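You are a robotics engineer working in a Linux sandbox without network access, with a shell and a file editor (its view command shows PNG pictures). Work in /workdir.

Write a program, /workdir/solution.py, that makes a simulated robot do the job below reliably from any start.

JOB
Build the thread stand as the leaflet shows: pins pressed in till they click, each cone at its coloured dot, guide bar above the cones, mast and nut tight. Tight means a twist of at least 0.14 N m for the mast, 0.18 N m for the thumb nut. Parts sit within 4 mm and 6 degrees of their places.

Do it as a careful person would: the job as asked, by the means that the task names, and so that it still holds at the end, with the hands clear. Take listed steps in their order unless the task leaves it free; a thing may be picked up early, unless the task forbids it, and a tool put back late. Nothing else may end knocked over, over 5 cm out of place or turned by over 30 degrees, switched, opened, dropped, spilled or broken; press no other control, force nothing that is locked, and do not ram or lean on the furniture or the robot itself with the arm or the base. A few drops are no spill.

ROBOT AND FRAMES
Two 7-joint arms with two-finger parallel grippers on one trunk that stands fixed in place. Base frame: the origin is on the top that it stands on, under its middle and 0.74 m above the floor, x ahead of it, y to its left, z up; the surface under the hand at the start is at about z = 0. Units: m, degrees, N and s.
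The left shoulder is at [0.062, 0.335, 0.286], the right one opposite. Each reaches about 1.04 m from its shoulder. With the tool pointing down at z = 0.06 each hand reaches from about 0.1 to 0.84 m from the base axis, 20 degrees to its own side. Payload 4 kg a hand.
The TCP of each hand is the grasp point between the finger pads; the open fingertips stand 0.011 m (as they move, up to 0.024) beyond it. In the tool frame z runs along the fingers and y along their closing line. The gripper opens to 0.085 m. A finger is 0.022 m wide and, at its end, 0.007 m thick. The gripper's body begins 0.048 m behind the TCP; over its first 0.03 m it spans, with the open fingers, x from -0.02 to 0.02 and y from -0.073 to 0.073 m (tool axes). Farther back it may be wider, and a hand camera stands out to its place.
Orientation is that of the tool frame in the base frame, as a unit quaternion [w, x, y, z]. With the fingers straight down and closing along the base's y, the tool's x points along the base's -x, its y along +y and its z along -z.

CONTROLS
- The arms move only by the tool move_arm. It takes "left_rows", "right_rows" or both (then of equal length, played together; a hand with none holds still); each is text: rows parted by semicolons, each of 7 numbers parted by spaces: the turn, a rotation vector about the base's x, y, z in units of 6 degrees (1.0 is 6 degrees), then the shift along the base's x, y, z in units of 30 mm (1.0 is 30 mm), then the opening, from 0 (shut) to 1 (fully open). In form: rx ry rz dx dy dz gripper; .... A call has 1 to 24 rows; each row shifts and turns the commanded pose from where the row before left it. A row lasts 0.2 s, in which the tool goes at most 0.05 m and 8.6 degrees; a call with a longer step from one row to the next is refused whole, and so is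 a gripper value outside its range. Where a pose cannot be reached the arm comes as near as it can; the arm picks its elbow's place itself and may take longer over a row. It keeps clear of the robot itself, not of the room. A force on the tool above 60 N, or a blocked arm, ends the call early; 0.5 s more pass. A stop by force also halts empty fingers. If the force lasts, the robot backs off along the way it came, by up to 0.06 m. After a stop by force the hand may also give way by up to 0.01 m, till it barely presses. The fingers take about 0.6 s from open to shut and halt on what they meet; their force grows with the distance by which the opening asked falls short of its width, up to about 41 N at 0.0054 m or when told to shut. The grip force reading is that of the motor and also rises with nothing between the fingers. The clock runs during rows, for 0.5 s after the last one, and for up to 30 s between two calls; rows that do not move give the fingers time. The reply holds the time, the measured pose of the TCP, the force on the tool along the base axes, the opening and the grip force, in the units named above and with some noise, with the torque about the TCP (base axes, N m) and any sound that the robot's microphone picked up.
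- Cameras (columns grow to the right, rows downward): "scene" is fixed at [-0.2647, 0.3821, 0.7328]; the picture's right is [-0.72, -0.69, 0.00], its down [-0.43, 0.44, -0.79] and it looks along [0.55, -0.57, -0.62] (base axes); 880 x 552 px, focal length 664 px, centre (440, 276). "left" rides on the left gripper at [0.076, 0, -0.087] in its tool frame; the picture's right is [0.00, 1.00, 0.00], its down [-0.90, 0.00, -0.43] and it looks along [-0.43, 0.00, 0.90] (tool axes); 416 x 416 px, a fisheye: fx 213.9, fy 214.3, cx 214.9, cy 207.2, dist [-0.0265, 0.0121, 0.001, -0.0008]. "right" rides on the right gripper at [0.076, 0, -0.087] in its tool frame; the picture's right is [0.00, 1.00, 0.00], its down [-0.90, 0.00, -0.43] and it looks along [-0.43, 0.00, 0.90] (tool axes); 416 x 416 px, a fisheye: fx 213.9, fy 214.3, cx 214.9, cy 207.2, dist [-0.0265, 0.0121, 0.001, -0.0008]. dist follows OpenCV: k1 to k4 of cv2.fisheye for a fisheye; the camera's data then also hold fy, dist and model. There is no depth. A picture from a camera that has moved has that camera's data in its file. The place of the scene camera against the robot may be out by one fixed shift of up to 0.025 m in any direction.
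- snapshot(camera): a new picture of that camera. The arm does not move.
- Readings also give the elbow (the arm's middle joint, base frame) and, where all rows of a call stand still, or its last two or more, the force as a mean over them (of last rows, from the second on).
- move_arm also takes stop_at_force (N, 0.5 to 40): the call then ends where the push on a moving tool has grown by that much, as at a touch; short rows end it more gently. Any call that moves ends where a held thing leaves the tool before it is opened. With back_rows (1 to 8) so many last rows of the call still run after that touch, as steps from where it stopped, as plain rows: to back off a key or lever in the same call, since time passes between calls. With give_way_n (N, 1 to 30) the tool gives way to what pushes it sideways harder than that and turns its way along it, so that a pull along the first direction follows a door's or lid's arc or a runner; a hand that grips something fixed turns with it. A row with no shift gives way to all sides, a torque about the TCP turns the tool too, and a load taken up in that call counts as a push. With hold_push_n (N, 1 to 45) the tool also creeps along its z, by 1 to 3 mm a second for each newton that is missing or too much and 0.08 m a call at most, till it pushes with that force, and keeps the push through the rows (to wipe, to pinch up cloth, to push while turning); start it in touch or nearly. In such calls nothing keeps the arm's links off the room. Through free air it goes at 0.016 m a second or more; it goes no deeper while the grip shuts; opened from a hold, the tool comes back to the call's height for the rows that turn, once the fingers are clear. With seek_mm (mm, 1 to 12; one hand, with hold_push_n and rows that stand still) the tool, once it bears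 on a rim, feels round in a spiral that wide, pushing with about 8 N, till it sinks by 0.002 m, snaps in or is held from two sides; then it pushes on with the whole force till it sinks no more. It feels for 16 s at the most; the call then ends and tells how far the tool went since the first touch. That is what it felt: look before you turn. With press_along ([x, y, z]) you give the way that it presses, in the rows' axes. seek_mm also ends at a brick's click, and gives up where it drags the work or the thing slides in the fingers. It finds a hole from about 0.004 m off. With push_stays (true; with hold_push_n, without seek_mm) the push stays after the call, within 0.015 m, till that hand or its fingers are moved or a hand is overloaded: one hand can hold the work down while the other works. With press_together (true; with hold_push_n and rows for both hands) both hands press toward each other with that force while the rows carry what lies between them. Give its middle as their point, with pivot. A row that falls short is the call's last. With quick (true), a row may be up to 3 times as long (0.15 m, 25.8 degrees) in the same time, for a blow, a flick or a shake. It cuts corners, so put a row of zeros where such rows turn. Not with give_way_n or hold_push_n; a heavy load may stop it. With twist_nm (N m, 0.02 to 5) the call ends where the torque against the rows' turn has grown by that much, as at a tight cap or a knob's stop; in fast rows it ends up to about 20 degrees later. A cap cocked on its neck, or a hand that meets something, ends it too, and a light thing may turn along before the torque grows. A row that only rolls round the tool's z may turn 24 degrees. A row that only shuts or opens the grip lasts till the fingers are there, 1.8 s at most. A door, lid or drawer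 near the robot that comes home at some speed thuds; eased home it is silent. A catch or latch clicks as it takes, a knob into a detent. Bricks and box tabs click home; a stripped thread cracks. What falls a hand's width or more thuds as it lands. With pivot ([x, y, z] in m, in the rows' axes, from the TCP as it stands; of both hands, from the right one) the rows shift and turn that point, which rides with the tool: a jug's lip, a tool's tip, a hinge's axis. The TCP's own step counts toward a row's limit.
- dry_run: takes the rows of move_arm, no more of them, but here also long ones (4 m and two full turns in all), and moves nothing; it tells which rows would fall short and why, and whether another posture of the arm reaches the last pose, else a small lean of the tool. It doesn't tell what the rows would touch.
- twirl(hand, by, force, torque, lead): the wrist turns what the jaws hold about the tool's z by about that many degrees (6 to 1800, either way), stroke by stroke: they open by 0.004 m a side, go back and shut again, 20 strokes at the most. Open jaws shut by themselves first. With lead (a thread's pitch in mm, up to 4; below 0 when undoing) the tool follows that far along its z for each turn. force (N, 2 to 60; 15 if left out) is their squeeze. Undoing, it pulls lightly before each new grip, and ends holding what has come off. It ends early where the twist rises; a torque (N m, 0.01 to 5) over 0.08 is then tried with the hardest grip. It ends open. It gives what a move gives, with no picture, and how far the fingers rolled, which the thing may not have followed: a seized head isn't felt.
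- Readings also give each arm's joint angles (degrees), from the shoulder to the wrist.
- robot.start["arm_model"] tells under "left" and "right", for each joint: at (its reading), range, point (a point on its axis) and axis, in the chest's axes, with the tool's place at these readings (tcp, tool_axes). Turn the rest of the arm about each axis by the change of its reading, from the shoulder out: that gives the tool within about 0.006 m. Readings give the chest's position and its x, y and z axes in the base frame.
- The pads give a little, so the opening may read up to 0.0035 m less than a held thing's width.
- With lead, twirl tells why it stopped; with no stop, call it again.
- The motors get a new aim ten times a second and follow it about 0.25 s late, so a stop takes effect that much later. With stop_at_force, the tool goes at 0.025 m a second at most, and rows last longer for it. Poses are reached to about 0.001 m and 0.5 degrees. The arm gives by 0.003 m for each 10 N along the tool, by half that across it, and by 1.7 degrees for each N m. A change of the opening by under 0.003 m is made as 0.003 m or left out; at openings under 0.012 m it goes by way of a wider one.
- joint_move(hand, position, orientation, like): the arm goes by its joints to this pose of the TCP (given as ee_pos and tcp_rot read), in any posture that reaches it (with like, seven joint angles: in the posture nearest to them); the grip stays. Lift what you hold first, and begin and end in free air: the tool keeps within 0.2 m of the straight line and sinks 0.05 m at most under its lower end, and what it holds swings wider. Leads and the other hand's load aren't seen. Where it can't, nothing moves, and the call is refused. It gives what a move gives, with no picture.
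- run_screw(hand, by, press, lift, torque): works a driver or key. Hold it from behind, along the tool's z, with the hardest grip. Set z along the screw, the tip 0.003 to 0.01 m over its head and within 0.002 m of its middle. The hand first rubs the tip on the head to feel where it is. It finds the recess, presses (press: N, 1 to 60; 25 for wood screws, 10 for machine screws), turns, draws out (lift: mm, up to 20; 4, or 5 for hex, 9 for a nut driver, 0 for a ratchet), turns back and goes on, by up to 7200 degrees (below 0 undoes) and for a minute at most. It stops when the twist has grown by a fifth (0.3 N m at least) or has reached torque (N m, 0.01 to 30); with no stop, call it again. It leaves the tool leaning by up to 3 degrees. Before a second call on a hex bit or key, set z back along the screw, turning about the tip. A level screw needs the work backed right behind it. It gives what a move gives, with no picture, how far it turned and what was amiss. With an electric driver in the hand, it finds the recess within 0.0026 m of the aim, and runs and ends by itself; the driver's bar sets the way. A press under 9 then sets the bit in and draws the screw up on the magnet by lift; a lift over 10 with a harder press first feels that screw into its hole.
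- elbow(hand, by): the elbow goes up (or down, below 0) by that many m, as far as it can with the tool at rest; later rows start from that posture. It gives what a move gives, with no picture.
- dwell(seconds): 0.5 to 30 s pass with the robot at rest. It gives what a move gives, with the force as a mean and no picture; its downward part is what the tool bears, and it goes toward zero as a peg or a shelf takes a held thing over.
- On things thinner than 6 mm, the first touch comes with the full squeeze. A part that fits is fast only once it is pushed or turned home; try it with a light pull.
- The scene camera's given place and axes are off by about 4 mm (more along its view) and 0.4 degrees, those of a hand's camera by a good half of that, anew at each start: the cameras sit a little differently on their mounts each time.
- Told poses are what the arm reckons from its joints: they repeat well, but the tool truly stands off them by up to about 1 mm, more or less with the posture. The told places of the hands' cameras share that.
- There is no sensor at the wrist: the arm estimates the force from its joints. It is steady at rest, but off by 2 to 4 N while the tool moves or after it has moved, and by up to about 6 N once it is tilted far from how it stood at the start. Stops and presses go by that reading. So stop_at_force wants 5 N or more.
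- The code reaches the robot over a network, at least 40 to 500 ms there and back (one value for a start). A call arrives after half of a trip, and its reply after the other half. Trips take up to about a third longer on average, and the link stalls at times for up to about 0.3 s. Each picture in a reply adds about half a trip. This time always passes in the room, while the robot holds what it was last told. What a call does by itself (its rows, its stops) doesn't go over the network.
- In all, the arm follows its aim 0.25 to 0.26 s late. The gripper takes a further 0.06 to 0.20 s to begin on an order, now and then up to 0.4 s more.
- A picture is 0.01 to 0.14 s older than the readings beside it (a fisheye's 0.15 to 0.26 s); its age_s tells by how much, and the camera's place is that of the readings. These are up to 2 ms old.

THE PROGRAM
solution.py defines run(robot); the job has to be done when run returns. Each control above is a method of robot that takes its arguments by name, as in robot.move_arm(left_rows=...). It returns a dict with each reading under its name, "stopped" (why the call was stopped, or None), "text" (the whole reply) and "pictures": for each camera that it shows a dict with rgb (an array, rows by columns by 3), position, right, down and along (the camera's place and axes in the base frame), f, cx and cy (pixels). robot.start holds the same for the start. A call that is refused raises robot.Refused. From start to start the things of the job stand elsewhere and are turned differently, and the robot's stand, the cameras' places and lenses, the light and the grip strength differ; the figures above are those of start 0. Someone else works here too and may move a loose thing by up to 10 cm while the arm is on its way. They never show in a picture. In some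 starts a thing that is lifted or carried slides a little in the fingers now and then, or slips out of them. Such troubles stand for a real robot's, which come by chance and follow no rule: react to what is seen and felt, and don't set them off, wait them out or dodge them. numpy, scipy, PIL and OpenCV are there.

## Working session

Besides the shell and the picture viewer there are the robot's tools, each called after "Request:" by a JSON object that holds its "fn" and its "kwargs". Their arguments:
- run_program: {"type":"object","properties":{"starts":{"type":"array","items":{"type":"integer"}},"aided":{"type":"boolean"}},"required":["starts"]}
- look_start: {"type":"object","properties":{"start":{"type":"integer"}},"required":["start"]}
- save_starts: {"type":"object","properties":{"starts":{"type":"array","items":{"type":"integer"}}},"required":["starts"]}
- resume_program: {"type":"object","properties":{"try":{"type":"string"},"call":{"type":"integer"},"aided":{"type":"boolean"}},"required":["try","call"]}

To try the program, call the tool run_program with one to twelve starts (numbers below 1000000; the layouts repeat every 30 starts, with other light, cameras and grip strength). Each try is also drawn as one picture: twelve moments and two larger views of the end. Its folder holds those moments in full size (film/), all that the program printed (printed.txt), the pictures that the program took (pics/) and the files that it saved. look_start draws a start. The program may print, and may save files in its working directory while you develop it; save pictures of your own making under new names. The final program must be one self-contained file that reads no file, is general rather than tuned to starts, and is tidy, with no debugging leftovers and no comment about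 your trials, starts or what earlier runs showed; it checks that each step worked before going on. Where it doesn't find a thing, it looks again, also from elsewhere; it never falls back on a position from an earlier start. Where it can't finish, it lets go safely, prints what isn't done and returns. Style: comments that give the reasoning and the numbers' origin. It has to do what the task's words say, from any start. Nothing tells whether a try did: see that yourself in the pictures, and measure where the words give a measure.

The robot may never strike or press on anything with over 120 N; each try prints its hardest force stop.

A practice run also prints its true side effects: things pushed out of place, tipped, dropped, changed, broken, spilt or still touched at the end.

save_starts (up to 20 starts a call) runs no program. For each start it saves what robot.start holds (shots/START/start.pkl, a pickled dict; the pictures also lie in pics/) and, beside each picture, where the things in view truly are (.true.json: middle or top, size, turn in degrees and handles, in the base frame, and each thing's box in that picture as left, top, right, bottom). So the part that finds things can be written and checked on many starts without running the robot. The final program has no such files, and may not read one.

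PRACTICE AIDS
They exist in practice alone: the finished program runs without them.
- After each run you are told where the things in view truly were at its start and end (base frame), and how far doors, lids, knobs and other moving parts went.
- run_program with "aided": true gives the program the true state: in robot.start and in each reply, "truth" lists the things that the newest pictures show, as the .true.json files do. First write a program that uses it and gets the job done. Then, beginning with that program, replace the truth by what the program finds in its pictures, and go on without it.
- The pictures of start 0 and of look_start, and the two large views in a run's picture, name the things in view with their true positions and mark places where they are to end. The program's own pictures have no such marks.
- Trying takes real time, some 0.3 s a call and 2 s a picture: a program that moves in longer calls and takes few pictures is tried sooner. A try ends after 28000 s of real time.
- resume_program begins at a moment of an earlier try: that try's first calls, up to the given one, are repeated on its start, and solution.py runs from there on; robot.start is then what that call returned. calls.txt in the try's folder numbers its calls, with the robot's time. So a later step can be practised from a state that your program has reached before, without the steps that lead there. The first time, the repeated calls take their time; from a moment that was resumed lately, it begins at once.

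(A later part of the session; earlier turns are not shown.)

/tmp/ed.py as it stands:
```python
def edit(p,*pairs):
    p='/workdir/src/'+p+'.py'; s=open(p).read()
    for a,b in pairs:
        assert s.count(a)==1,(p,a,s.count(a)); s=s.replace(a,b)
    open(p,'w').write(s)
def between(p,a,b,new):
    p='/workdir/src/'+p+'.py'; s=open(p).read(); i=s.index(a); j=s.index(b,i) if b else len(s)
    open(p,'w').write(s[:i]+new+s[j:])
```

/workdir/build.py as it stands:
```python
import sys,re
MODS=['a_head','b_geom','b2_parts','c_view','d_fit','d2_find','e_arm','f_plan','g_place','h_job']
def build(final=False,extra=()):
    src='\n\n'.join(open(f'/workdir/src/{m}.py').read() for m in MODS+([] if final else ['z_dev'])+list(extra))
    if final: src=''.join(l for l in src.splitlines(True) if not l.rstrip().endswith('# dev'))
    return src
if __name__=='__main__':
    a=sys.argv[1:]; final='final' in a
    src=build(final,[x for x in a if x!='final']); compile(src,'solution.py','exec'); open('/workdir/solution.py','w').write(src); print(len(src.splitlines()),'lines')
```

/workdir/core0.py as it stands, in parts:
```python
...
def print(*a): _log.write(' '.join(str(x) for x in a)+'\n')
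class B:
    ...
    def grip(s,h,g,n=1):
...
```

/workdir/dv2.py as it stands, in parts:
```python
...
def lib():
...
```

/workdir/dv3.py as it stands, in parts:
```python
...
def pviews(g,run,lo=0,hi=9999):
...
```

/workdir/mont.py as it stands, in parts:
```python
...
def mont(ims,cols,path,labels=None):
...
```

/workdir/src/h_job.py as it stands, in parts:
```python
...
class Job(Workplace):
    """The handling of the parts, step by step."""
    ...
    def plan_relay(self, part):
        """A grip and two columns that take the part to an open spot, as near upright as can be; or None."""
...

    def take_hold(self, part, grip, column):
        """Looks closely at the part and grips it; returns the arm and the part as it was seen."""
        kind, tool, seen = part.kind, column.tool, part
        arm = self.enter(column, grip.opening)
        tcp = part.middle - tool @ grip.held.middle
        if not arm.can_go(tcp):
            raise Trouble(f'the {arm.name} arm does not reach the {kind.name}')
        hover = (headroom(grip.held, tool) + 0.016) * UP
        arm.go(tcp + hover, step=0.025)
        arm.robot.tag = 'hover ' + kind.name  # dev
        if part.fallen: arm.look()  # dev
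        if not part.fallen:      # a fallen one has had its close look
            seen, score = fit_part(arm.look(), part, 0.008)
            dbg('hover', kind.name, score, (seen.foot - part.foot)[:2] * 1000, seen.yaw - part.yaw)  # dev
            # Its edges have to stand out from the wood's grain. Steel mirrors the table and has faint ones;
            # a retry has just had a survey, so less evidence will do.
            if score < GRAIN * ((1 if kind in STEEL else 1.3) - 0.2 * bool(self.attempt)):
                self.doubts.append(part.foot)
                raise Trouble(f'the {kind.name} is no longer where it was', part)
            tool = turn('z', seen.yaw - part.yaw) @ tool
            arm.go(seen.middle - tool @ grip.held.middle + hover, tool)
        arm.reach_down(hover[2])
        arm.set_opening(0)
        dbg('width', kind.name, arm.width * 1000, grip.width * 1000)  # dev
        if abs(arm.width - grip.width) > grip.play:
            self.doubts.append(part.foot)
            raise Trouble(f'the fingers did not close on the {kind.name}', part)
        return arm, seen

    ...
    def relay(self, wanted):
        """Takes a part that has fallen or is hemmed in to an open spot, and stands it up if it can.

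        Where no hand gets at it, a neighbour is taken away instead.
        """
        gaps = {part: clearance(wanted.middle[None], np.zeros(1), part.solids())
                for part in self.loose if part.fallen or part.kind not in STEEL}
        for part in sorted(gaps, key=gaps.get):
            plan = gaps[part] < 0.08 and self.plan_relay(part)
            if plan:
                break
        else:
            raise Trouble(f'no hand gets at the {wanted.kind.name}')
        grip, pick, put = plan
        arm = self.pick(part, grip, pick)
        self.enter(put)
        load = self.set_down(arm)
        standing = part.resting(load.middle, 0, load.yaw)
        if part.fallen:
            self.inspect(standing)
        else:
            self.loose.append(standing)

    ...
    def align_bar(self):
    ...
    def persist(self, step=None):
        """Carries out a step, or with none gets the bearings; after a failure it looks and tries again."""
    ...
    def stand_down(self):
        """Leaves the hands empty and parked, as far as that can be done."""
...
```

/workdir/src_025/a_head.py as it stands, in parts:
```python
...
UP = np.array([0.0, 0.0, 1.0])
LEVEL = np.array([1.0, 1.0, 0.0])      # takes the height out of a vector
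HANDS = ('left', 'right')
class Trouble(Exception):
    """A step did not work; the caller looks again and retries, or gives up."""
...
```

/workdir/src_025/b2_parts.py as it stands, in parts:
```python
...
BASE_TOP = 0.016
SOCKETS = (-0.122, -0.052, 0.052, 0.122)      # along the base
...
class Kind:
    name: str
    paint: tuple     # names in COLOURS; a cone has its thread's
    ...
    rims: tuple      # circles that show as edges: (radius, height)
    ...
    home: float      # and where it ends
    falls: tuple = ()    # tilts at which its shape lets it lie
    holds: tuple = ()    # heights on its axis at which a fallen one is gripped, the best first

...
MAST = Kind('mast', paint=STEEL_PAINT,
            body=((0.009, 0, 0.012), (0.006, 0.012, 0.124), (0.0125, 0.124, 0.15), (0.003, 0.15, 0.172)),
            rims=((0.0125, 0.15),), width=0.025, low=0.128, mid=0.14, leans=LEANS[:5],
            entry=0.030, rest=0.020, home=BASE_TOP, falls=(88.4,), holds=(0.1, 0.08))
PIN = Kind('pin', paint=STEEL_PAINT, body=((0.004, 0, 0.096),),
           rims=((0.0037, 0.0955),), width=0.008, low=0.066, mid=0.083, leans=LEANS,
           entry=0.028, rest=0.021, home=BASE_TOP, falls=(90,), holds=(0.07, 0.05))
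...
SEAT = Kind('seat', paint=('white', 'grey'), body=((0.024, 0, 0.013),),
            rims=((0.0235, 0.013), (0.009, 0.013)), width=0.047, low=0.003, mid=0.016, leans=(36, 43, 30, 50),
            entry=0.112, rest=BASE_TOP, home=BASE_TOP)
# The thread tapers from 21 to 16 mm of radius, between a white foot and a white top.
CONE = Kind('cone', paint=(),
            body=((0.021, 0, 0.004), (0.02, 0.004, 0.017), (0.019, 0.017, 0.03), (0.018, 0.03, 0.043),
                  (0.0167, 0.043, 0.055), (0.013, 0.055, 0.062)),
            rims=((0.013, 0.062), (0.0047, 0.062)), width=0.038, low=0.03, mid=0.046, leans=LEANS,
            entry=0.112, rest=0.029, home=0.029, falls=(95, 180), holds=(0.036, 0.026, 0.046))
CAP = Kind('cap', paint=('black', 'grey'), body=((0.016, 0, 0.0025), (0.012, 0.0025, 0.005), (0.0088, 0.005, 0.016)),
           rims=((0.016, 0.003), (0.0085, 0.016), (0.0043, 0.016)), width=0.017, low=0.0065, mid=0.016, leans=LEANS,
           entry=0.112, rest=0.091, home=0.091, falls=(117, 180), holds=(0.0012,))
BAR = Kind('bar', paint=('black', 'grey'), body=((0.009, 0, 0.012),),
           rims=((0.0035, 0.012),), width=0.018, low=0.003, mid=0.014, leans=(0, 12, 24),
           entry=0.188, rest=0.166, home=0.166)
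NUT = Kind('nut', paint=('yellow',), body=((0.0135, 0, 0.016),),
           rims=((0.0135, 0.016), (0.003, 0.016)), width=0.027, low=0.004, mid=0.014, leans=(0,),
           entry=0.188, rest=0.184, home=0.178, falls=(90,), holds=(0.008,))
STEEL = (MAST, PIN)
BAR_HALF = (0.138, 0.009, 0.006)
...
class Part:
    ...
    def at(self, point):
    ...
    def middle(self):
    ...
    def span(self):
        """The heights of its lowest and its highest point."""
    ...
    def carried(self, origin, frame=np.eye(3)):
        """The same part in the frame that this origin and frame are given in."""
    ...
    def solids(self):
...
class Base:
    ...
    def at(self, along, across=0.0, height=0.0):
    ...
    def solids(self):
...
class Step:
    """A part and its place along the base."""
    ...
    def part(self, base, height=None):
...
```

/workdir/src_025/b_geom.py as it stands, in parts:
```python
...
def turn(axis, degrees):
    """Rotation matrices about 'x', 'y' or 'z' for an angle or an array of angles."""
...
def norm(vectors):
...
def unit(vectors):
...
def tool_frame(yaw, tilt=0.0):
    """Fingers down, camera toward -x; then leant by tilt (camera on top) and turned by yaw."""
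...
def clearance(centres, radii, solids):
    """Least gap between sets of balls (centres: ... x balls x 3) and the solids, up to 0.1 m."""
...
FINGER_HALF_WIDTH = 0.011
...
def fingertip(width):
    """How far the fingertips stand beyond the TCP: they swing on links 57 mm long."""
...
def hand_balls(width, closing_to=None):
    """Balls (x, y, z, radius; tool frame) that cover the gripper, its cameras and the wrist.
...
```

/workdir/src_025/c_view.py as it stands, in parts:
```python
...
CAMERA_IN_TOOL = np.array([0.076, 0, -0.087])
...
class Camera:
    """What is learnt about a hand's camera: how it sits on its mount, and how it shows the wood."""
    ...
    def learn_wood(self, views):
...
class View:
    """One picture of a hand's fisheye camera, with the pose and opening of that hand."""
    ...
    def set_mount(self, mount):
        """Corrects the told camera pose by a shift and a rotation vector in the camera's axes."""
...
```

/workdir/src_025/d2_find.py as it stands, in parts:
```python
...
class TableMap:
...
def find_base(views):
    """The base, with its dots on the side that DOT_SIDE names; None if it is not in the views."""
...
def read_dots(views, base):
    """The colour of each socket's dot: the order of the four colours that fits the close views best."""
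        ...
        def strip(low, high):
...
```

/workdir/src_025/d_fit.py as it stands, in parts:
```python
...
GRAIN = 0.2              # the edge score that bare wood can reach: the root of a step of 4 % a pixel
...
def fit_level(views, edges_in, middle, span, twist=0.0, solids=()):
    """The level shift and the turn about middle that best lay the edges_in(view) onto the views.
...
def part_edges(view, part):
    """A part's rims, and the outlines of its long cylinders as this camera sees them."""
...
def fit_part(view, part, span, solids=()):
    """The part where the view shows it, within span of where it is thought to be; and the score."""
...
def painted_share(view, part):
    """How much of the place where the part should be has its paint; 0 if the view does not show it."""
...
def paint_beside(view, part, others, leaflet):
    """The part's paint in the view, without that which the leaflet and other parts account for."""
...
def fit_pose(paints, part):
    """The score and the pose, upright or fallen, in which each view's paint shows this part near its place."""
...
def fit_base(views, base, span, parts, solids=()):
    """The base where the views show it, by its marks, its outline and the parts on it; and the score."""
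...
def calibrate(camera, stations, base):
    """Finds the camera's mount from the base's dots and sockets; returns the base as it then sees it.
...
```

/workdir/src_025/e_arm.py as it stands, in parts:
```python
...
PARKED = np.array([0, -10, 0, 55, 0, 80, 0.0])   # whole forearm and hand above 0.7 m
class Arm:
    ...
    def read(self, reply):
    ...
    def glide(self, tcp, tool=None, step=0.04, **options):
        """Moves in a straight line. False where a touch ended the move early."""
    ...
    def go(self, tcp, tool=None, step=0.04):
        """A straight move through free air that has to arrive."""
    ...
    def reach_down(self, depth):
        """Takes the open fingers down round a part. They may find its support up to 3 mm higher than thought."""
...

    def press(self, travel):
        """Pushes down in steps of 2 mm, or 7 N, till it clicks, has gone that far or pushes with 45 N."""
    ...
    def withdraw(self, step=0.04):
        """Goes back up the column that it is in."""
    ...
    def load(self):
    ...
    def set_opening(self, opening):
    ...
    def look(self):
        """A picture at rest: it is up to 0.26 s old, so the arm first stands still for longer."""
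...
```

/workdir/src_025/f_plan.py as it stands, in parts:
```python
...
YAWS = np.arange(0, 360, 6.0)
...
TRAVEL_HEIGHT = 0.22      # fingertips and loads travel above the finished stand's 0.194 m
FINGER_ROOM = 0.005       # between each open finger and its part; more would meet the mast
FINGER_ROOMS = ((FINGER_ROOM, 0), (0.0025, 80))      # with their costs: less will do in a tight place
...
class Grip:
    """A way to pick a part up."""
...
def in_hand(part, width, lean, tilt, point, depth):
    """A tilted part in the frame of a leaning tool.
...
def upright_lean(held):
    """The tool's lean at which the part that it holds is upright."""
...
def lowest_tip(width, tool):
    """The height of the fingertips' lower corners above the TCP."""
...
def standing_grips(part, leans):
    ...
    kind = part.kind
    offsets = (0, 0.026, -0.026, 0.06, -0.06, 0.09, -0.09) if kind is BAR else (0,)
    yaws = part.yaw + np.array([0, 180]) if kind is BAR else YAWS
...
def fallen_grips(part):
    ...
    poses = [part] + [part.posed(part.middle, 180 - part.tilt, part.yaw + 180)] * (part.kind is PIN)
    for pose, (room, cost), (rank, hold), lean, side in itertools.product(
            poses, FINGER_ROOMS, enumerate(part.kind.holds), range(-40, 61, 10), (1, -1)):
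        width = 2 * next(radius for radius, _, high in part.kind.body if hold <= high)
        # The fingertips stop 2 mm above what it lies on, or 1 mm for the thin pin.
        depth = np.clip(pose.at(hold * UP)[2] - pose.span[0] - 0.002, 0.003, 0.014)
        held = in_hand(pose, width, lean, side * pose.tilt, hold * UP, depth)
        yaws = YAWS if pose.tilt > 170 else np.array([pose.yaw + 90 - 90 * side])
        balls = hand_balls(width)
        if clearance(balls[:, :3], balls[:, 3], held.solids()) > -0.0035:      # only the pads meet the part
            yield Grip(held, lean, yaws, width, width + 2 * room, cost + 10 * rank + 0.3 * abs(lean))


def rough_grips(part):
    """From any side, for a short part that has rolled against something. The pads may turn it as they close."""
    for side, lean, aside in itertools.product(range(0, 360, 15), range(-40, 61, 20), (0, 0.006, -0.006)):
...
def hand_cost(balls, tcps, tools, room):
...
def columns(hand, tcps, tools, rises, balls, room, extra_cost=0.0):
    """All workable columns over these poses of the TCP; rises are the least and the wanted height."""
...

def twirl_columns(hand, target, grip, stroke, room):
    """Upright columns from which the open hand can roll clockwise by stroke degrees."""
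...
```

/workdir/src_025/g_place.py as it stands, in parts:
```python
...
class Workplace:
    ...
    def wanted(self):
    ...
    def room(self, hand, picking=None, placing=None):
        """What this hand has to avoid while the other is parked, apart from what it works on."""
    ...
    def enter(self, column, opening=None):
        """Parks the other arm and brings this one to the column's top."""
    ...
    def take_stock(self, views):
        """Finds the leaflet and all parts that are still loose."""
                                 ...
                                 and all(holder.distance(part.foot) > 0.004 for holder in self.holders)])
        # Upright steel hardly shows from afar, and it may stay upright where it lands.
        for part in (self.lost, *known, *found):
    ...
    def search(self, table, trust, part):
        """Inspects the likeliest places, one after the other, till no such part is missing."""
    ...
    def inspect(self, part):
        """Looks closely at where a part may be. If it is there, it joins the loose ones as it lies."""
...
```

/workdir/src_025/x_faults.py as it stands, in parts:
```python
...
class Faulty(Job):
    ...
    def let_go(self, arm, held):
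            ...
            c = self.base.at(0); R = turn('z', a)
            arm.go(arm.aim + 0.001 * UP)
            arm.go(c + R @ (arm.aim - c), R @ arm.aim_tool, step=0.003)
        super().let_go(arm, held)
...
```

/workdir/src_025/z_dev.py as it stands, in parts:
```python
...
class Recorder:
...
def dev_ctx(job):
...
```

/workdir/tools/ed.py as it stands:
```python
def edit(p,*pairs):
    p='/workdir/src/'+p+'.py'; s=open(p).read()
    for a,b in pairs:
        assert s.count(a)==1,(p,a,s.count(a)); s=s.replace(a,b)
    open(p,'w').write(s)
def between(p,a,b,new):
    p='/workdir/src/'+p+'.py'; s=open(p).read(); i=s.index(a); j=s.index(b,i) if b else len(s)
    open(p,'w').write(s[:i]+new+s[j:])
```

View /workdir/v/a.png

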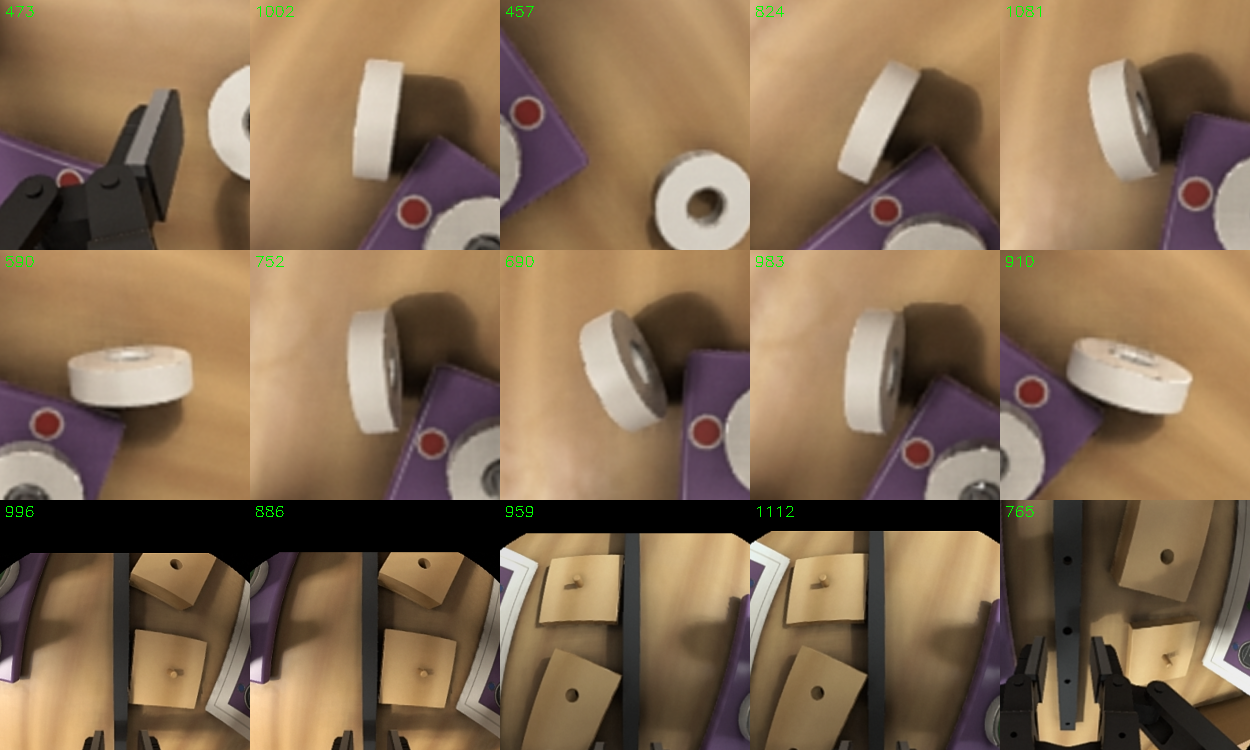

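```bash
cd /workdir && python3 - <<'EOF'
import glob,re
for f in sorted(glob.glob('runs/0[12]*/log.txt')):
    step='';tg=0;pg=None;seen=set()
    for l in open(f):
        if l.startswith('====='): step=l[6:].strip().split(' at')[0].split()[-1]
        m=re.search(r'#(\d+) (\w+) .*\| t=([\d.]+) p=\[([^\]]*)\]',l)
        if m:
            t=float(m[3]);p=[float(x) for x in m[4].split(',')]
            if 'left the tool' in l and pg: print(f[5:-8].replace('_start','/'),step,m[2][:5],f'dt={t-tg:.0f} dz={p[2]-pg[2]:.2f} dxy={((p[0]-pg[0])**2+(p[1]-pg[1])**2)**.5:.2f}',end=' | ')
        if l.startswith('width'): tg=t;pg=p
EOF
echo; sed -n 705,760p runs/025_start104/calls.txt | awk '{printf "%s %s %s; ",$1,$2,substr($4,1,5)}'; echo; sed -n 424,436p runs/025_start97/calls.txt | awk '{printf "%s %s %s; ",$1,$2,substr($4,1,5)}'; cat src/x_faults.py | head -50
```

```text
017/23 seat move_ dt=5 dz=0.22 dxy=0.00 | 017/5 cap move_ dt=5 dz=0.21 dxy=0.00 | 017/5 bar move_ dt=5 dz=0.18 dxy=0.00 | 018/36 cone move_ dt=4 dz=0.03 dxy=0.00 | 018/36 cone move_ dt=6 dz=0.19 dxy=0.00 | 018/37 cone move_ dt=4 dz=0.10 dxy=0.00 | 018/40 cone move_ dt=5 dz=0.13 dxy=0.00 | 018/46 cone move_ dt=4 dz=0.10 dxy=0.00 | 019/53 pin move_ dt=3 dz=0.13 dxy=0.00 | 020/62 cone move_ dt=2 dz=0.03 dxy=0.00 | 020/62 cone move_ dt=5 dz=0.10 dxy=0.00 | 020/62 cone move_ dt=3 dz=0.14 dxy=0.00 | 020/68 seat move_ dt=4 dz=0.17 dxy=0.00 | 020/68 cone move_ dt=15 dz=0.14 dxy=0.39 | 020/68 cone move_ dt=3 dz=0.11 dxy=0.00 | 020/68 bar move_ dt=4 dz=0.22 dxy=0.00 | 020/70 pin joint dt=7 dz=0.21 dxy=0.16 | 021/74 seat move_ dt=3 dz=0.12 dxy=0.00 | 021/74 seat move_ dt=3 dz=0.11 dxy=0.00 | 021/74 seat move_ dt=15 dz=0.07 dxy=0.29 | 021/79 pin move_ dt=2 dz=0.03 dxy=0.00 | 021/79 cone move_ dt=4 dz=0.21 dxy=0.00 | 021/79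 cap move_ dt=4 dz=0.16 dxy=0.00 | 024/118 pin move_ dt=4 dz=0.15 dxy=0.00 | 024/87 cone joint dt=154 dz=0.23 dxy=0.09 | 024/87 cone move_ dt=3 dz=0.10 dxy=0.00 | 024/93 cone move_ dt=2 dz=0.10 dxy=0.00 | 024/93 cone move_ dt=3 dz=0.15 dxy=0.00 | 024/93 nut move_ dt=3 dz=0.13 dxy=0.00 | 024/94 seat joint dt=5 dz=0.22 dxy=0.00 | 024/94 cone move_ dt=3 dz=0.10 dxy=0.00 | 024/98 cone move_ dt=2 dz=0.03 dxy=0.00 | 024/98 bar move_ dt=4 dz=0.22 dxy=0.00 | 
705 1437.8 dry_r; 706 1440.0 move_; 707 1441.3 dwell; 708 1441.7 snaps; 709 1443.0 move_; 710 1445.5 move_; 711 1446.9 move_; 712 1448.5 move_; 713 1451.2 move_; 714 1453.5 dwell; 715 1457.7 joint; 716 1459.7 move_; 717 1465.3 joint; 718 1466.5 dwell; 719 1466.9 snaps; 720 1469.6 joint; 721 1471.0 dwell; 722 1471.3 snaps; 723 1474.1 joint; 724 1475.5 dwell; 725 1475.8 snaps; 726 1483.6 joint; 727 1485.0 dwell; 728 1485.3 snaps; 729 1490.7 joint; 730 1492.3 move_; 731 1507.4 joint; 732 1508.7 dwell; 733 1509.0 snaps; 734 1519.0 joint; 735 1520.4 dwell; 736 1520.7 snaps; 737 1524.2 joint; 738 1525.5 dwell; 739 1525.8 snaps; 740 1530.5 joint; 741 1531.8 dwell; 742 1532.2 snaps; 743 1542.6 move_; 744 1548.3 joint; 745 1548.6 dry_r; 746 1551.0 move_; 747 1552.3 dwell; 748 1552.6 snaps; 749 1553.8 move_; 750 1556.3 move_; 751 1557.9 move_; 752 1559.1 move_; 753 1561.3 move_; 754 1565.2 joint; 755 1574.1 joint; 756 1575.4 dwell; 757 1575.7 snaps; 758 1579.0 joint; 759 1580.2 dwell; 760 1580.5 snaps; 
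424 910.8 move_; 425 912.1 dwell; 426 912.3 snaps; 427 913.4 move_; 428 915.8 move_; 429 917.4 move_; 430 919.0 move_; 431 921.3 move_; 432 923.6 dwell; 433 924.7 move_; 434 926.3 move_; 435 934.0 joint; 436 935.2 dwell; ATTEMPTS = 5
class Faulty(Job):
    fault = None
    def drop(self, arm, name):
        dbg('note FAULT', name, arm.load.foot, round(arm.load.tilt)); self.fault = None
        held, arm.held = arm.held, None
        arm.set_opening(arm.width + 0.016); arm.call('dwell', seconds=1.5)
        arm.held = held
        if name != 'inplace':
            arm.held = None; arm.go(arm.aim + 0.04 * UP * (name == "inplace")); arm.held = held
        else:
            arm.held = None; arm.go(arm.aim + 0.04 * UP * (name == "inplace")); arm.held = held
        arm.set_opening(0); arm.call('dwell', seconds=0.5)
    def plan_fetch(self, step, parts):
        if isinstance(parts, list): parts = [p for p in parts if p.fallen] or parts
        return super().plan_fetch(step, parts)
    def relay(self, wanted):
        return super().relay(next((p for p in self.loose if p.fallen and (p.kind, p.colour) == (wanted.kind, wanted.colour)), wanted))
    blind = False
    def skewed_bar(self):
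        if self.blind and self.step.kind is BAR: return None
        return super().skewed_bar()
    def pick(self, part, grip, column):
        arm = super().pick(part, grip, column)
        fault, rnd = self.fault, self.rnd
        if fault in ('aside', 'topple', 'tumble'):
            top = arm.aim.copy()
            if fault != 'tumble':
                room = self.room(arm.name)
                dirs = [turn('z', a)[:, 0] * 0.06 for a in range(0, 360, 15)]
                gaps = [clearance((part.foot * LEVEL + d + 0.01 * UP)[None, None], np.zeros(1), room.firm)[0] + 0.01 * rnd.random() for d in dirs]
                for i in np.argsort(gaps)[::-1][:4]:
                    if arm.can_go(top + dirs[i]): arm.go(top + dirs[i]); break
            if fault != 'aside':
                for a in {'topple': (12, -12), 'tumble': (55, -45, 35, -30)}[fault]:
                    tool = arm.aim_tool @ turn('y', a)
                    ok = hand_cost(hand_balls(0.05), arm.aim[None], tool[None], self.room(arm.name))[0] < np.inf
                    if ok and arm.can_go(arm.aim, tool): arm.go(arm.aim, tool); break
            if fault != 'tumble': arm.go(arm.aim - max(0, arm.load.span[0] - 0.1) * UP)
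            self.drop(arm, fault)
        return arm
    def lower(self, arm, spot, entry, catch, rest):
        if self.fault == 'inplace':
            arm.go(arm.aim - (arm.load.foot[2] - entry - self.rnd.uniform(0.004, 0.03)) * UP, step=0.01)
            self.drop(arm, 'inplace')
        if self.fault == 'onbase':
            d = turn('z', self.base.yaw) @ [np.sign(self.step.along) * 0.03 * (1 if abs(self.step.along) < 0.1 else -1), self.rnd.uniform(-0.015, 0.015), 0]
            arm.go(arm.aim + d)
            if arm.held.kind is PIN: arm.go(arm.aim, arm.aim_tool @ turn('y', 3))
            self.drop(arm, 'onbase')
```

```bash
cd /workdir && cat > /tmp/t40.py <<'EOF'
import sys; sys.path.insert(0,'/workdir')
from dv3 import *
g=lib(); globals().update({k:v for k,v in g.items() if not k.startswith('__')})
B={91:([0.319,-0.148],-92),95:([0.287,-0.179],-100),96:([0.292,-0.185],-88),99:([0.297,-0.189],-89),100:([0.245,-0.135],-90),101:([0.24,-0.036],-87),102:([0.269,-0.185],-89)}
for s,(m,y) in B.items():
    run=f'025_start{s}'; ns=sorted(int(os.path.basename(f).split('_')[0]) for f in glob.glob(f'runs/{run}/pics/*t.json'))
    V=pviews(g,run,ns[-17])[-17:]; out=[]
    for v in V:
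        base=Base(np.array([*m,0.]),y)
        if norm((v.place-base.middle)[:2])>0.15: continue
        parts=[Step(k,a).part(base) for k in (SEAT,CONE,CAP) for a in SOCKETS]
        base,sc=fit_base([v],base,0.005,parts); bar=Step(BAR).part(base)
        _,skew,sc2=fit_level([v],lambda view:part_edges(view,bar),bar.middle,0.004,8,Step(NUT).part(base).solids())
        out.append(f'{v.k}{v.hand[0]}@{v.place[2]:.2f}:{skew:.1f}')
    print(s,' '.join(out))
EOF
python3 /tmp/t40.py; python3 - <<'EOF'
import sys; sys.path.insert(0,'/workdir')
from dv3 import *
ims=[];lab=[]
for s in (91,95,96,97,99,101,102):
    run=f'/workdir/runs/025_start{s}'; C=[l.split()[3] for l in open(run+'/calls.txt')]
    P=sorted((f for f in glob.glob(run+'/pics/*t.png') if not os.path.basename(f).startswith('000')),key=lambda f:int(os.path.basename(f).split('_')[0]))
    idx=[i for i,c in enumerate(C) if c=='snapshot']
    for k,i in enumerate(idx):
        if C[i-3]=='dry_run' and 'joint_move' in C[i+1:i+4]: ims.append(cv2.resize(cv2.imread(P[k])[...,::-1],(250,250))); lab.append(f'{s} {i}')
mont(ims,4,'v/a.png',lab)
EOF
```

```text
91 772r@0.16:0.0 782r@0.38:4.7 785r@0.38:5.3 796r@0.38:-0.5 800r@0.30:-0.3 803r@0.30:-0.5 806r@0.30:-0.4 822r@0.36:-0.5 825r@0.36:-0.4 835r@0.36:-0.5 840r@0.32:-0.9 850r@0.32:-0.9 859r@0.32:-0.8 870r@0.30:2.1 873r@0.30:2.8 876r@0.30:2.0
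95 844l@0.38:5.3 848l@0.38:5.1 858l@0.38:0.8 862l@0.30:0.7 865l@0.30:0.6 870r@0.30:0.4 886r@0.36:0.6 889r@0.36:0.3 903r@0.36:0.3 908r@0.32:0.3 917r@0.32:0.4 927r@0.31:0.6 937r@0.30:1.4 941r@0.30:1.1 944r@0.30:1.6
96 843r@0.14:0.0 852r@0.36:7.1 855r@0.36:6.6 868r@0.36:-0.6 872r@0.30:-0.0 875r@0.30:-0.5 879r@0.30:-0.2 886r@0.15:0.0 895r@0.36:-0.4 898r@0.36:-0.3 911r@0.36:-0.4 916r@0.32:-0.4 926r@0.32:-0.6 935r@0.32:-0.8 946r@0.30:0.7 949r@0.30:0.4 952r@0.30:0.3
99 817r@0.38:6.3 820r@0.38:5.9 833r@0.38:-0.6 838r@0.30:-0.5 841r@0.30:-0.1 844r@0.30:-0.9 860r@0.36:0.4 863r@0.36:0.5 876r@0.36:0.6 882r@0.32:-0.8 891r@0.32:-0.7 901r@0.32:-0.6 911r@0.30:3.5 915r@0.30:3.6 918r@0.30:3.5
100 718l@0.36:-5.0 721l@0.36:-2.4 731l@0.36:0.6 735l@0.30:0.4 738l@0.30:0.6 741l@0.30:0.5 757l@0.36:0.7 760l@0.36:0.7 770l@0.36:0.4 775l@0.32:0.9 785l@0.32:0.6 795l@0.32:1.3 805l@0.30:-1.3 809l@0.30:-0.9 814r@0.30:-2.1
101 876l@0.36:7.2 879l@0.36:7.2 892l@0.36:0.2 896l@0.30:0.2 900l@0.30:0.1 903l@0.30:0.3 918l@0.36:0.3 921l@0.36:0.4 945l@0.36:0.5 950l@0.32:0.0 960l@0.32:0.1 969l@0.32:0.2 979l@0.31:0.2 990l@0.30:-1.0 994l@0.30:-1.0 998l@0.30:-1.0
102 817l@0.36:-7.6 820l@0.36:-7.4 832l@0.36:-0.3 836l@0.30:0.1 839l@0.30:0.4 842l@0.30:-0.1 857l@0.36:-0.4 860l@0.36:-0.9 873l@0.36:-0.3 878l@0.32:0.0 888l@0.32:-0.3 898l@0.32:-0.1 907l@0.31:-0.7 918l@0.30:1.7 921l@0.30:1.3 926r@0.30:1.1
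```

View /workdir/v/a.png

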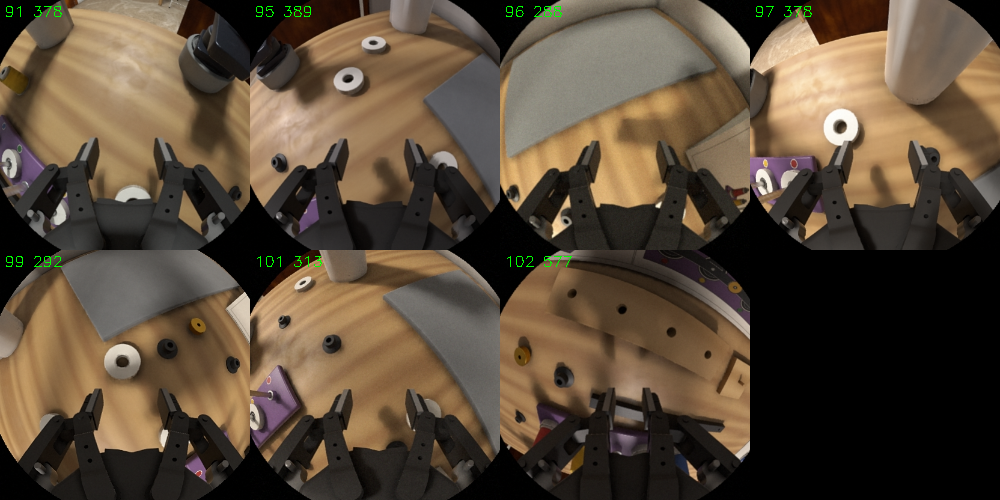

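```bash
cd /workdir && cat > /tmp/e8.py <<'EOF'
import sys; sys.path.insert(0,'/tmp')
from ed import *
edit('b2_parts',
("            entry=0.112, rest=BASE_TOP, home=BASE_TOP)",
 "            entry=0.112, rest=BASE_TOP, home=BASE_TOP, falls=(25, 45, 68, 90), holds=(0.0065,))"),
("# tilts at which its shape lets it lie","# tilts at which its shape lets it lie or lean"))
edit('f_plan',
("""    for pose, (room, cost), (rank, hold), lean, side in itertools.product(
            poses, FINGER_ROOMS, enumerate(part.kind.holds), range(-40, 61, 10), (1, -1)):
        width = 2 * next(radius for radius, _, high in part.kind.body if hold <= high)
        # The fingertips stop 2 mm above what it lies on, or 1 mm for the thin pin.
        depth = np.clip(pose.at(hold * UP)[2] - pose.span[0] - 0.002, 0.003, 0.014)
        held = in_hand(pose, width, lean, side * pose.tilt, hold * UP, depth)
        yaws = YAWS if pose.tilt > 170 else np.array([pose.yaw + 90 - 90 * side])
        balls = hand_balls(width)
        if clearance(balls[:, :3], balls[:, 3], held.solids()) > -0.0035:      # only the pads meet the part
            yield Grip(held, lean, yaws, width, width + 2 * room, cost + 10 * rank + 0.3 * abs(lean))
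""",
"""    for pose, (room, cost), (rank, hold), lean, side in itertools.product(
            poses, FINGER_ROOMS, enumerate(part.kind.holds), range(-40, 61, 10), (1, -1)):
        width = 2 * next(radius for radius, _, high in part.kind.body if hold <= high)
        yaws = YAWS if pose.tilt > 170 else np.array([pose.yaw + 90 - 90 * side])
        balls = hand_balls(width)
        # The fingertips stop 2 mm above what it lies on, or 1 mm for the thin pin. To stay above
        # something low beside it, 4 mm of pad beyond its axis will also do.
        deep = np.clip(pose.at(hold * UP)[2] - pose.span[0] - 0.002, 0.003, 0.014)
        for depth in {deep, min(deep, 0.004 + FINGER_HALF_WIDTH * abs(np.sin(np.radians(lean))))}:
            held = in_hand(pose, width, lean, side * pose.tilt, hold * UP, depth)
            if clearance(balls[:, :3], balls[:, 3], held.solids()) > -0.0035:      # only the pads meet the part
                yield Grip(held, lean, yaws, width, width + 2 * room,
                           cost + 10 * rank + 0.3 * abs(lean) + 60 * (depth < deep))
"""),
("(0, 0.026, -0.026, 0.06, -0.06, 0.09, -0.09) if","(0, 0.026, -0.026, 0.06, -0.06, 0.09, -0.09, 0.12, -0.12) if"),
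("def twirl_columns(",
'''def nudge_columns(hand, part, room):
    """Columns beyond the ends of a lying pin or mast, each with a stroke that pushes that end aslant.

    At 24 degrees to the axis, a friction of 0.45 makes the end follow the shut fingers.
    """
    balls = hand_balls(0) - [0, 0, 0, 0.003]      # the part's own place vouches for the room along its axis
    tools, strokes = tool_frame(part.yaw + np.array([90, 270])), {}
    for end, side in itertools.product((0, 180), (1, -1)):
        frame = turn('z', part.yaw + end)
        tcp = part.middle * LEVEL + frame @ [part.kind.height / 2 + 0.013, side * 0.008, fingertip(0) + 0.002]
        stroke = frame @ [-0.045, side * 0.02, 0]
        swept = hand_cost(balls, tcp + np.linspace(0, 1, 4)[:, None, None] * stroke, tools, room).max(0)
        found = columns(hand, np.array([tcp, tcp]), tools, (0.09, TRAVEL_HEIGHT), balls, room, swept)
        strokes.update(dict.fromkeys(found, stroke))
    return strokes


def twirl_columns('''))
edit('e_arm',
("    def press(self, travel):",
'''    def push(self, travel):
        """Moves a loose part with the fingers, slowly; anything that resists with 8 N ends it."""
        if not self.glide(self.aim + travel, step=0.003, stop_at_force=8):
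            self.go(self.aim - 0.003 * unit(travel))

    def press(self, travel):'''))
edit('g_place',
("        # Upright steel hardly shows from afar",
"""        # A bar that lies across a holder or the base is perched on it.
        for bar in (part for part in self.loose if part.kind is BAR):
            if clearance(bar.balls()[:, :3], np.zeros(1), self.holders + self.base.solids()) < BAR_HALF[1]:
                bar.foot[2] = 0.002
        # Upright steel hardly shows from afar"""))
edit('h_job',
("""            # a retry has just had a survey, so less evidence will do.
            if score < GRAIN * ((1 if kind in STEEL else 1.3) - 0.2 * bool(self.attempt)):""",
"""            # each retry has had a survey, so less evidence will do.
            if score < GRAIN * ((1 if kind in STEEL else 1.3) - 0.2 * min(self.attempt, 2)):"""),
("""        if abs(arm.width - grip.width) > grip.play:
""",
"""        if kind is BAR and BAR.height - grip.play < arm.width < BAR.width - grip.play:
            self.tip_over(arm, part)
            raise Trouble('it lay on its narrow side')
        if abs(arm.width - grip.width) > grip.play:
"""),
("    def pick(self, part, grip, column):",
'''    def tip_over(self, arm, bar):
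        """Lays the bar flat, which the fingers have found on its narrow side, toward where there is more room.

        A fingertip meets it 13 mm up and follows that point's arc about its far lower edge, past the 34
        degrees at which a section of 18 by 12 mm falls over. A level push might only slide it.
        """
        balls, firm = bar.balls(), self.room(arm.name, picking=bar).firm
        aside = max((arm.tool[:, 1], -arm.tool[:, 1]),
                    key=lambda way: clearance(balls[:, :3] + 0.02 * way, balls[:, 3], firm))
        arm.go(arm.aim + 0.001 * UP)
        arm.set_opening(BAR.height + FINGER_ROOM)
        arm.go(arm.aim * LEVEL + (0.013 - lowest_tip(arm.width, arm.tool)) * UP)
        arm.set_opening(BAR.width + 2 * FINGER_ROOM)
        for across, up in (((arm.width - BAR.height) / 2 - 0.001, 0), (0.006, 0.005), (0.01, 0)):
            arm.push(across * aside + up * UP)
            arm.robot.tag = 'tip'; arm.look()  # dev

    def pick(self, part, grip, column):'''),
("    def relay(self, wanted):",
'''    def nudge(self, part):
        """Swings one end of a pin or the mast out from what it has rolled against, so that a finger fits in."""
        strokes = {column: stroke for hand in HANDS if part.fallen and part.kind in STEEL
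                   for column, stroke in nudge_columns(hand, part, self.room(hand, picking=part)).items()}
        if not strokes:
            raise Trouble(f'no hand gets at the {part.kind.name}')
        column = min(strokes, key=self.entry_cost)
        dbg('note nudge', part.middle, round(part.yaw), column.hand, column.cost, strokes[column])  # dev
        arm = self.enter(column, 0)
        arm.go(arm.aim * LEVEL + (fingertip(0) + 0.042) * UP, step=0.025)
        arm.reach_down(0.04)
        self.loose.remove(part)
        arm.push(strokes[column])
        arm.go(arm.aim - 0.1 * strokes[column])      # or the rising fingers would lift its end
        arm.withdraw()
        self.inspect(part.carried(strokes[column]))

    def relay(self, wanted):'''),
("""        Where no hand gets at it, a neighbour is taken away instead.
""","""        Where no hand gets at it, a neighbour is taken away instead; failing that, it is nudged free.
"""),
("""            raise Trouble(f'no hand gets at the {wanted.kind.name}')
""","""            self.nudge(wanted)
            return
"""))
edit('h_job',("        arm.go(arm.aim + 0.001 * UP)\n        arm.set_opening(BAR.height","        arm.set_opening(BAR.height"))
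EOF
python3 /tmp/e8.py && cat > src/x_resume.py <<'EOF'
import json, glob, os
def old_views(run, cams, hi):
    C = np.array([[0, 1, 0], [-0.9, 0, -0.43], [-0.43, 0, 0.9]]).T; C /= np.linalg.norm(C, axis=0); V = []
    for f in sorted(glob.glob(f'/workdir/runs/{run}/pics/*t.json'), key=lambda f: int(os.path.basename(f).split('_')[0])):
        n, h = os.path.basename(f)[:-5].split('_'); n = int(n)
        if n == 0 or n > hi: continue
        p = json.load(open(f)); p['rgb'] = cv2.imread(f[:-4] + 'png')[..., ::-1].copy()
        tool = Rotation.from_matrix(np.column_stack([p['right'], p['down'], p['along']])).as_matrix() @ C.T
        v = View(cams[h], p, np.array(p['position']) - tool @ CAMERA_IN_TOOL, tool, 0.085 if abs(p['position'][2] - 0.4) < 0.005 else 0.0); v.k = n; v.hand = h; V.append(v)
    return V
def restore(job, run):
    V = old_views(run, {h: a.camera for h, a in job.arms.items()}, 85); _quiet[0] = True
    S = list(itertools.takewhile(lambda v: v.width, V))
    for h, a in job.arms.items(): a.camera.learn_wood([v for v in S if v.hand == h])
    job.base = find_base(S); close = []
    for h in HANDS:
        st = [[v for v in V if v.hand == h and abs(v.tcp[2] - z) < 0.004][:4] for z in (0.27, 0.14)]; close += st[0] + st[1]
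        job.base = calibrate(job.arms[h].camera, st + [[v] for v in S if v.hand == h], job.base)
    colours = dict(zip(SOCKETS, read_dots(close, job.base)))
    job.steps = [Step(MAST), *(Step(kind, along, colours[along] if kind is CONE else '') for kind in (PIN, SEAT, CONE, CAP) for along in sorted(SOCKETS, key=abs)), Step(BAR), Step(NUT)]
    job.take_stock(S); job.surveys = 1; _quiet[0] = False
def run(robot):
    name, n, more, lost = json.load(open('/workdir/resume.json'))
    robot = Recorder(robot); job = Job(robot); _ctx.append(lambda: dev_ctx(job))
    restore(job, name); job.done = job.steps[:n]; job.finished = set(job.done)
    if more == 'skew':
        globals()['MOST_SKEW'] = 2; job.loose = []; job.step = Step(NUT); job.align_bar(); return job.stand_down()
    orig = job.carry_out; step0 = job.steps[n]
    def first(step):
        job.carry_out = orig; raise Trouble('resumed', Part(step0.kind, np.array(lost), colour=step0.colour))
    job.carry_out = first; globals()['ATTEMPTS'] = 6
    try:
        for step in job.steps[n:n + more]: dbg('=====', str(step)); job.persist(step)
    except Trouble as t: print(t)
    job.stand_down()
EOF
cat > /tmp/t41.py <<'EOF'
import sys,time; sys.path.insert(0,'/workdir')
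from dv3 import *
g=lib(); exec(open('/workdir/src/x_resume.py').read(),g); globals().update({k:v for k,v in g.items() if not k.startswith('__')})
r=dv.rec('runs/020_start63',0)
class R:
    Refused=KeyError
    start=r['read']
def mk(run,n):
    job=Job(R); restore(job,run); job.done=job.steps[:n]; job.step=job.steps[n]
    for a in job.arms.values(): a.joints=PARKED.copy()
    return job
if __name__=='__main__':
    job=mk('025_start97',8); print(len(job.loose)); job.loose=[p for p in job.loose if p.kind not in (MAST,PIN,SEAT)]
    V=[v for v in pviews(g,'025_start97',500,800) if v.k>500]
    for v in V: v.camera=job.arms[v.hand].camera; v.set_mount(v.camera.mount)
    part=Part(SEAT,np.array([0.126,0.16,0.]))
    for ks in ((513,518,522),(525,528,531),(586,590,594),(599,604,608),(666,669,674),(745,749,752)):
        others=job.loose+[s.part(job.base) for s in job.done]
        paints={v:paint_beside(v,part,others,job.leaflet) for v in V if v.k in ks}
        s,p=fit_pose(paints,part); print(ks,round(s,2),p.middle.round(4),round(p.tilt),round(p.yaw))
    job.loose.append(p); t=time.time(); plan=job.plan_relay(p); print(time.time()-t, plan and (plan[0].lean,plan[0].width,plan[0].cost,upright_lean(plan[0].held),np.degrees(np.arcsin(plan[2].tool[2,0])),plan[2].top))
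    job=mk('025_start104',17)
    for v in pviews(g,'025_start104',800):
        if v.k in (807,847,886,920,959,996,1034,1074,1112):
            v.camera=job.arms[v.hand].camera; v.set_mount(v.camera.mount); v.width=0.028
            p,s=fit_part(v,Part(BAR,np.array([0.426,-0.269,0]),turn('z',-72)),0.008); print(v.k,round(s,2),p.foot.round(3)[:2],round(p.yaw),end=' | ')
EOF
python3 /tmp/t41.py
```

```text
Traceback (most recent call last):
  File "/tmp/t41.py", line 13, in <module>
    job=mk('025_start97',8); print(len(job.loose)); job.loose=[p for p in job.loose if p.kind not in (MAST,PIN,SEAT)]
  File "/tmp/t41.py", line 9, in mk
    job=Job(R); restore(job,run); job.done=job.steps[:n]; job.step=job.steps[n]
                ~~~~~~~^^^^^^^^^
  File "<string>", line 18, in restore
  File "lib", line 844, in calibrate
Trouble: too few of the base's marks are in view to calibrate the camera
```

```bash
cd /workdir && python3 - <<'EOF'
import sys; sys.path.insert(0,'/tmp')
from t41 import *
V=old_views('025_start97',{h:Camera() for h in HANDS},95)
print([(v.k,v.hand[0],round(float(v.tcp[2]),3),round(float(v.place[2]),3)) for v in V])
EOF
```

```text
[(5, 'r', 0.313, 0.4), (9, 'r', 0.312, 0.399), (12, 'r', 0.313, 0.4), (16, 'r', 0.312, 0.399), (21, 'l', 0.313, 0.4), (25, 'l', 0.313, 0.4), (29, 'l', 0.314, 0.401), (33, 'l', 0.313, 0.4), (38, 'l', 0.27, 0.357), (43, 'l', 0.27, 0.357), (48, 'l', 0.27, 0.357), (53, 'l', 0.27, 0.357), (58, 'l', 0.14, 0.227), (63, 'l', 0.14, 0.227), (68, 'l', 0.14, 0.227), (73, 'l', 0.14, 0.227), (81, 'r', 0.269, 0.356), (86, 'r', 0.269, 0.356), (91, 'r', 0.269, 0.356), (95, 'r', 0.27, 0.357)]
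```

```bash
cd /workdir && sed -i 's/job.arms.items()}, 85)/job.arms.items()}, 125)/' src/x_resume.py && python3 /tmp/t41.py
```

```text
19
(513, 518, 522) 0.59 [0.124 0.158 0.024] 90 21
(525, 528, 531) 0.68 [0.1242 0.158  0.024 ] 90 21
(586, 590, 594) 0.46 [0.1242 0.1584 0.024 ] 90 22
(599, 604, 608) 0.64 [0.1242 0.1587 0.024 ] 90 21
(666, 669, 674) 0.57 [0.1238 0.1584 0.024 ] 90 22
(745, 749, 752) 0.56 [0.124 0.158 0.024] 90 21
5.272577524185181 (-10, 0.048, np.float64(63.0), np.float64(80.0), np.float64(65.0), array([0.17891019, 0.4166202 , 0.23993145]))
807 0.21 [ 0.434 -0.271] -71 | 847 0.2 [ 0.423 -0.271] -72 | 886 0.21 [ 0.43  -0.272] -72 | 920 0.2 [ 0.43  -0.274] -72 | 959 0.18 [ 0.43  -0.273] -72 | 996 0.21 [ 0.431 -0.272] -72 | 1034 0.22 [ 0.425 -0.269] -73 | 1074 0.23 [ 0.427 -0.27 ] -72 | 1112 0.18 [ 0.426 -0.264] -72 | 
```

```bash
cd /workdir && cat > /tmp/e9.py <<'EOF'
import sys; sys.path.insert(0,'/tmp')
from ed import *
edit('h_job',
("""            seen, score = fit_part(arm.look(), part, 0.008)
            dbg('hover', kind.name, score, (seen.foot - part.foot)[:2] * 1000, seen.yaw - part.yaw)  # dev
            # Its edges have to stand out from the wood's grain. Steel mirrors the table and has faint ones;
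            # each retry has had a survey, so less evidence will do.
            if score < GRAIN * ((1 if kind in STEEL else 1.3) - 0.2 * min(self.attempt, 2)):
                self.doubts.append(part.foot)
                raise Trouble(f'the {kind.name} is no longer where it was', part)
""",
"""            seen = self.sight(arm.look(), part)
"""),
("    def take_hold(self, part, grip, column):",
'''    def sight(self, view, part):
        """The part where this close view shows it; its edges have to stand out from the wood's grain."""
        seen, score = fit_part(view, part, 0.008)
        dbg('hover', part.kind.name, score, (seen.foot - part.foot)[:2] * 1000, seen.yaw - part.yaw)  # dev
        # Steel mirrors the table and has faint edges. A retry has just had a survey, so less will do.
        if score > GRAIN * ((1 if part.kind in STEEL else 1.3) - 0.2 * bool(self.attempt)):
            return seen
        # A bar that has dropped onto its side or onto something has other edges, but still fills its place.
        if part.kind is BAR and self.attempt and painted_share(view, seen) > 0.5:
            return seen
        self.doubts.append(part.foot)
        raise Trouble(f'the {part.kind.name} is no longer where it was', part)

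    def take_hold(self, part, grip, column):'''))
EOF
python3 /tmp/e9.py; python3 - <<'EOF'
import sys; sys.path.insert(0,'/tmp')
from t41 import *
job=mk('025_start104',17); V=pviews(g,'025_start104',770,1200)
for v in V: v.camera=job.arms[v.hand].camera; v.set_mount(v.camera.mount)
for v in V:
    if v.k in (807,847,886,920,959,996,1034,1074,1112):
        v.width=0.028; p,s=fit_part(v,Part(BAR,np.array([0.426,-0.269,0]),turn('z',-72)),0.008); print(v.k,round(s,2),round(painted_share(v,p),2),end=' | ')
S=[v for v in V if 770<v.k<805 and abs(v.place[2]-.4)<.005]; job.take_stock(S); print(len(S),[(p.kind.name,p.foot,p.yaw) for p in job.loose])
t=time.time(); plan=job.plan_relay(job.loose[0]); print(time.time()-t,plan and (plan[0].held.foot,plan[0].opening,plan[1].cost,plan[2].top,plan[2].cost))
EOF
echo '["025_start104",17,2,[0.382,-0.27,0.2]]' > resume.json; python3 build.py x_resume
```

```text
807 0.21 0.05 | 847 0.2 0.43 | 886 0.21 0.48 | 920 0.2 0.24 | 959 0.18 0.52 | 996 0.21 0.49 | 1034 0.22 0.68 | 1074 0.23 0.66 | 1112 0.18 0.73 | 8 [('bar', array([ 0.418, -0.27 ,  0.002]), np.float64(104.0)), ('nut', array([0.394, 0.136, 0.   ]), np.float64(-0.0))]
3.720903158187866 (array([-0.12      ,  0.        ,  0.02772353]), 0.027999999999999997, np.float64(3.688621060261419), array([ 0.40412678, -0.47708204,  0.24772353]), np.float64(3.964570030319423))
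2498 lines
```

Request:
{"fn": "resume_program", "kwargs": {"try": "025_start104", "call": 714, "aided": true}}

```text
start 104: the program ran to its end; ended at 2064 s after 256 calls; force stops 0; side effects: none; picture: runs/026_start104/film.png
truly, at the start (base frame, m): thread stand base middle [0.295, -0.185, 0.015], turned -90.0 degrees; cone seat middle [0.152, -0.09, 0.007], turned -94.0 degrees; thread cone middle [0.441, -0.548, 0.031], turned -57.0 degrees; spool cap middle [0.105, 0.068, 0.008], turned -131.0 degrees; cone seat middle [0.244, 0.106, 0.007], turned 23.0 degrees; thread cone middle [0.169, -0.327, 0.031], turned 130.0 degrees; spool cap middle [0.099, 0.134, 0.008], turned 92.0 degrees; cone seat middle [0.075, -0.08, 0.007], turned -53.0 degrees; thread cone middle [0.271, -0.421, 0.031], turned 1.0 degrees; spool cap middle [0.421, 0.043, 0.008], turned 64.0 degrees; cone seat middle [0.226, 0.019, 0.007], turned 95.0 degrees; thread cone middle [0.436, -0.397, 0.031], turned 114.0 degrees; spool cap middle [0.163, -0.235, 0.008], turned -35.0 degrees; guide bar middle [0.382, -0.27, 0.006], turned -90.0 degrees; mast middle [0.467, -0.297, 0.098], turned -174.0 degrees; spool pin middle [0.47, -0.062, 0.053], turned 169.0 degrees
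truly, at the end (base frame, m): thread stand base middle [0.295, -0.185, 0.015], turned -90.0 degrees; cone seat middle [0.294, -0.063, 0.023], turned -58.0 degrees; thread cone middle [0.294, -0.063, 0.06], turned -4.0 degrees; spool cap middle [0.296, -0.237, 0.099], turned -159.0 degrees; cone seat middle [0.295, -0.237, 0.023], turned 71.0 degrees; thread cone middle [0.294, -0.134, 0.06], turned -170.0 degrees; spool cap middle [0.294, -0.063, 0.099], turned 80.0 degrees; cone seat middle [0.294, -0.307, 0.023], turned -94.0 degrees; thread cone middle [0.296, -0.237, 0.06], turned -65.0 degrees; spool cap middle [0.295, -0.133, 0.099], turned 29.0 degrees; cone seat middle [0.294, -0.133, 0.023], turned 47.0 degrees; thread cone middle [0.295, -0.308, 0.06], turned 150.0 degrees; spool cap middle [0.296, -0.308, 0.099], turned -16.0 degrees; guide bar middle [0.43, -0.268, 0.009], turned -75.0 degrees; mast middle [0.295, -0.185, 0.102], turned -118.0 degrees; spool pin middle [0.295, -0.133, 0.065], turned 163.0 degrees
bar: resumed
bar: it lay on its narrow side
bar: it lay on its narrow side
bar: it lay on its narrow side
bar: it lay on its narrow side
bar: it lay on its narrow side
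the bar failed 6 times
```

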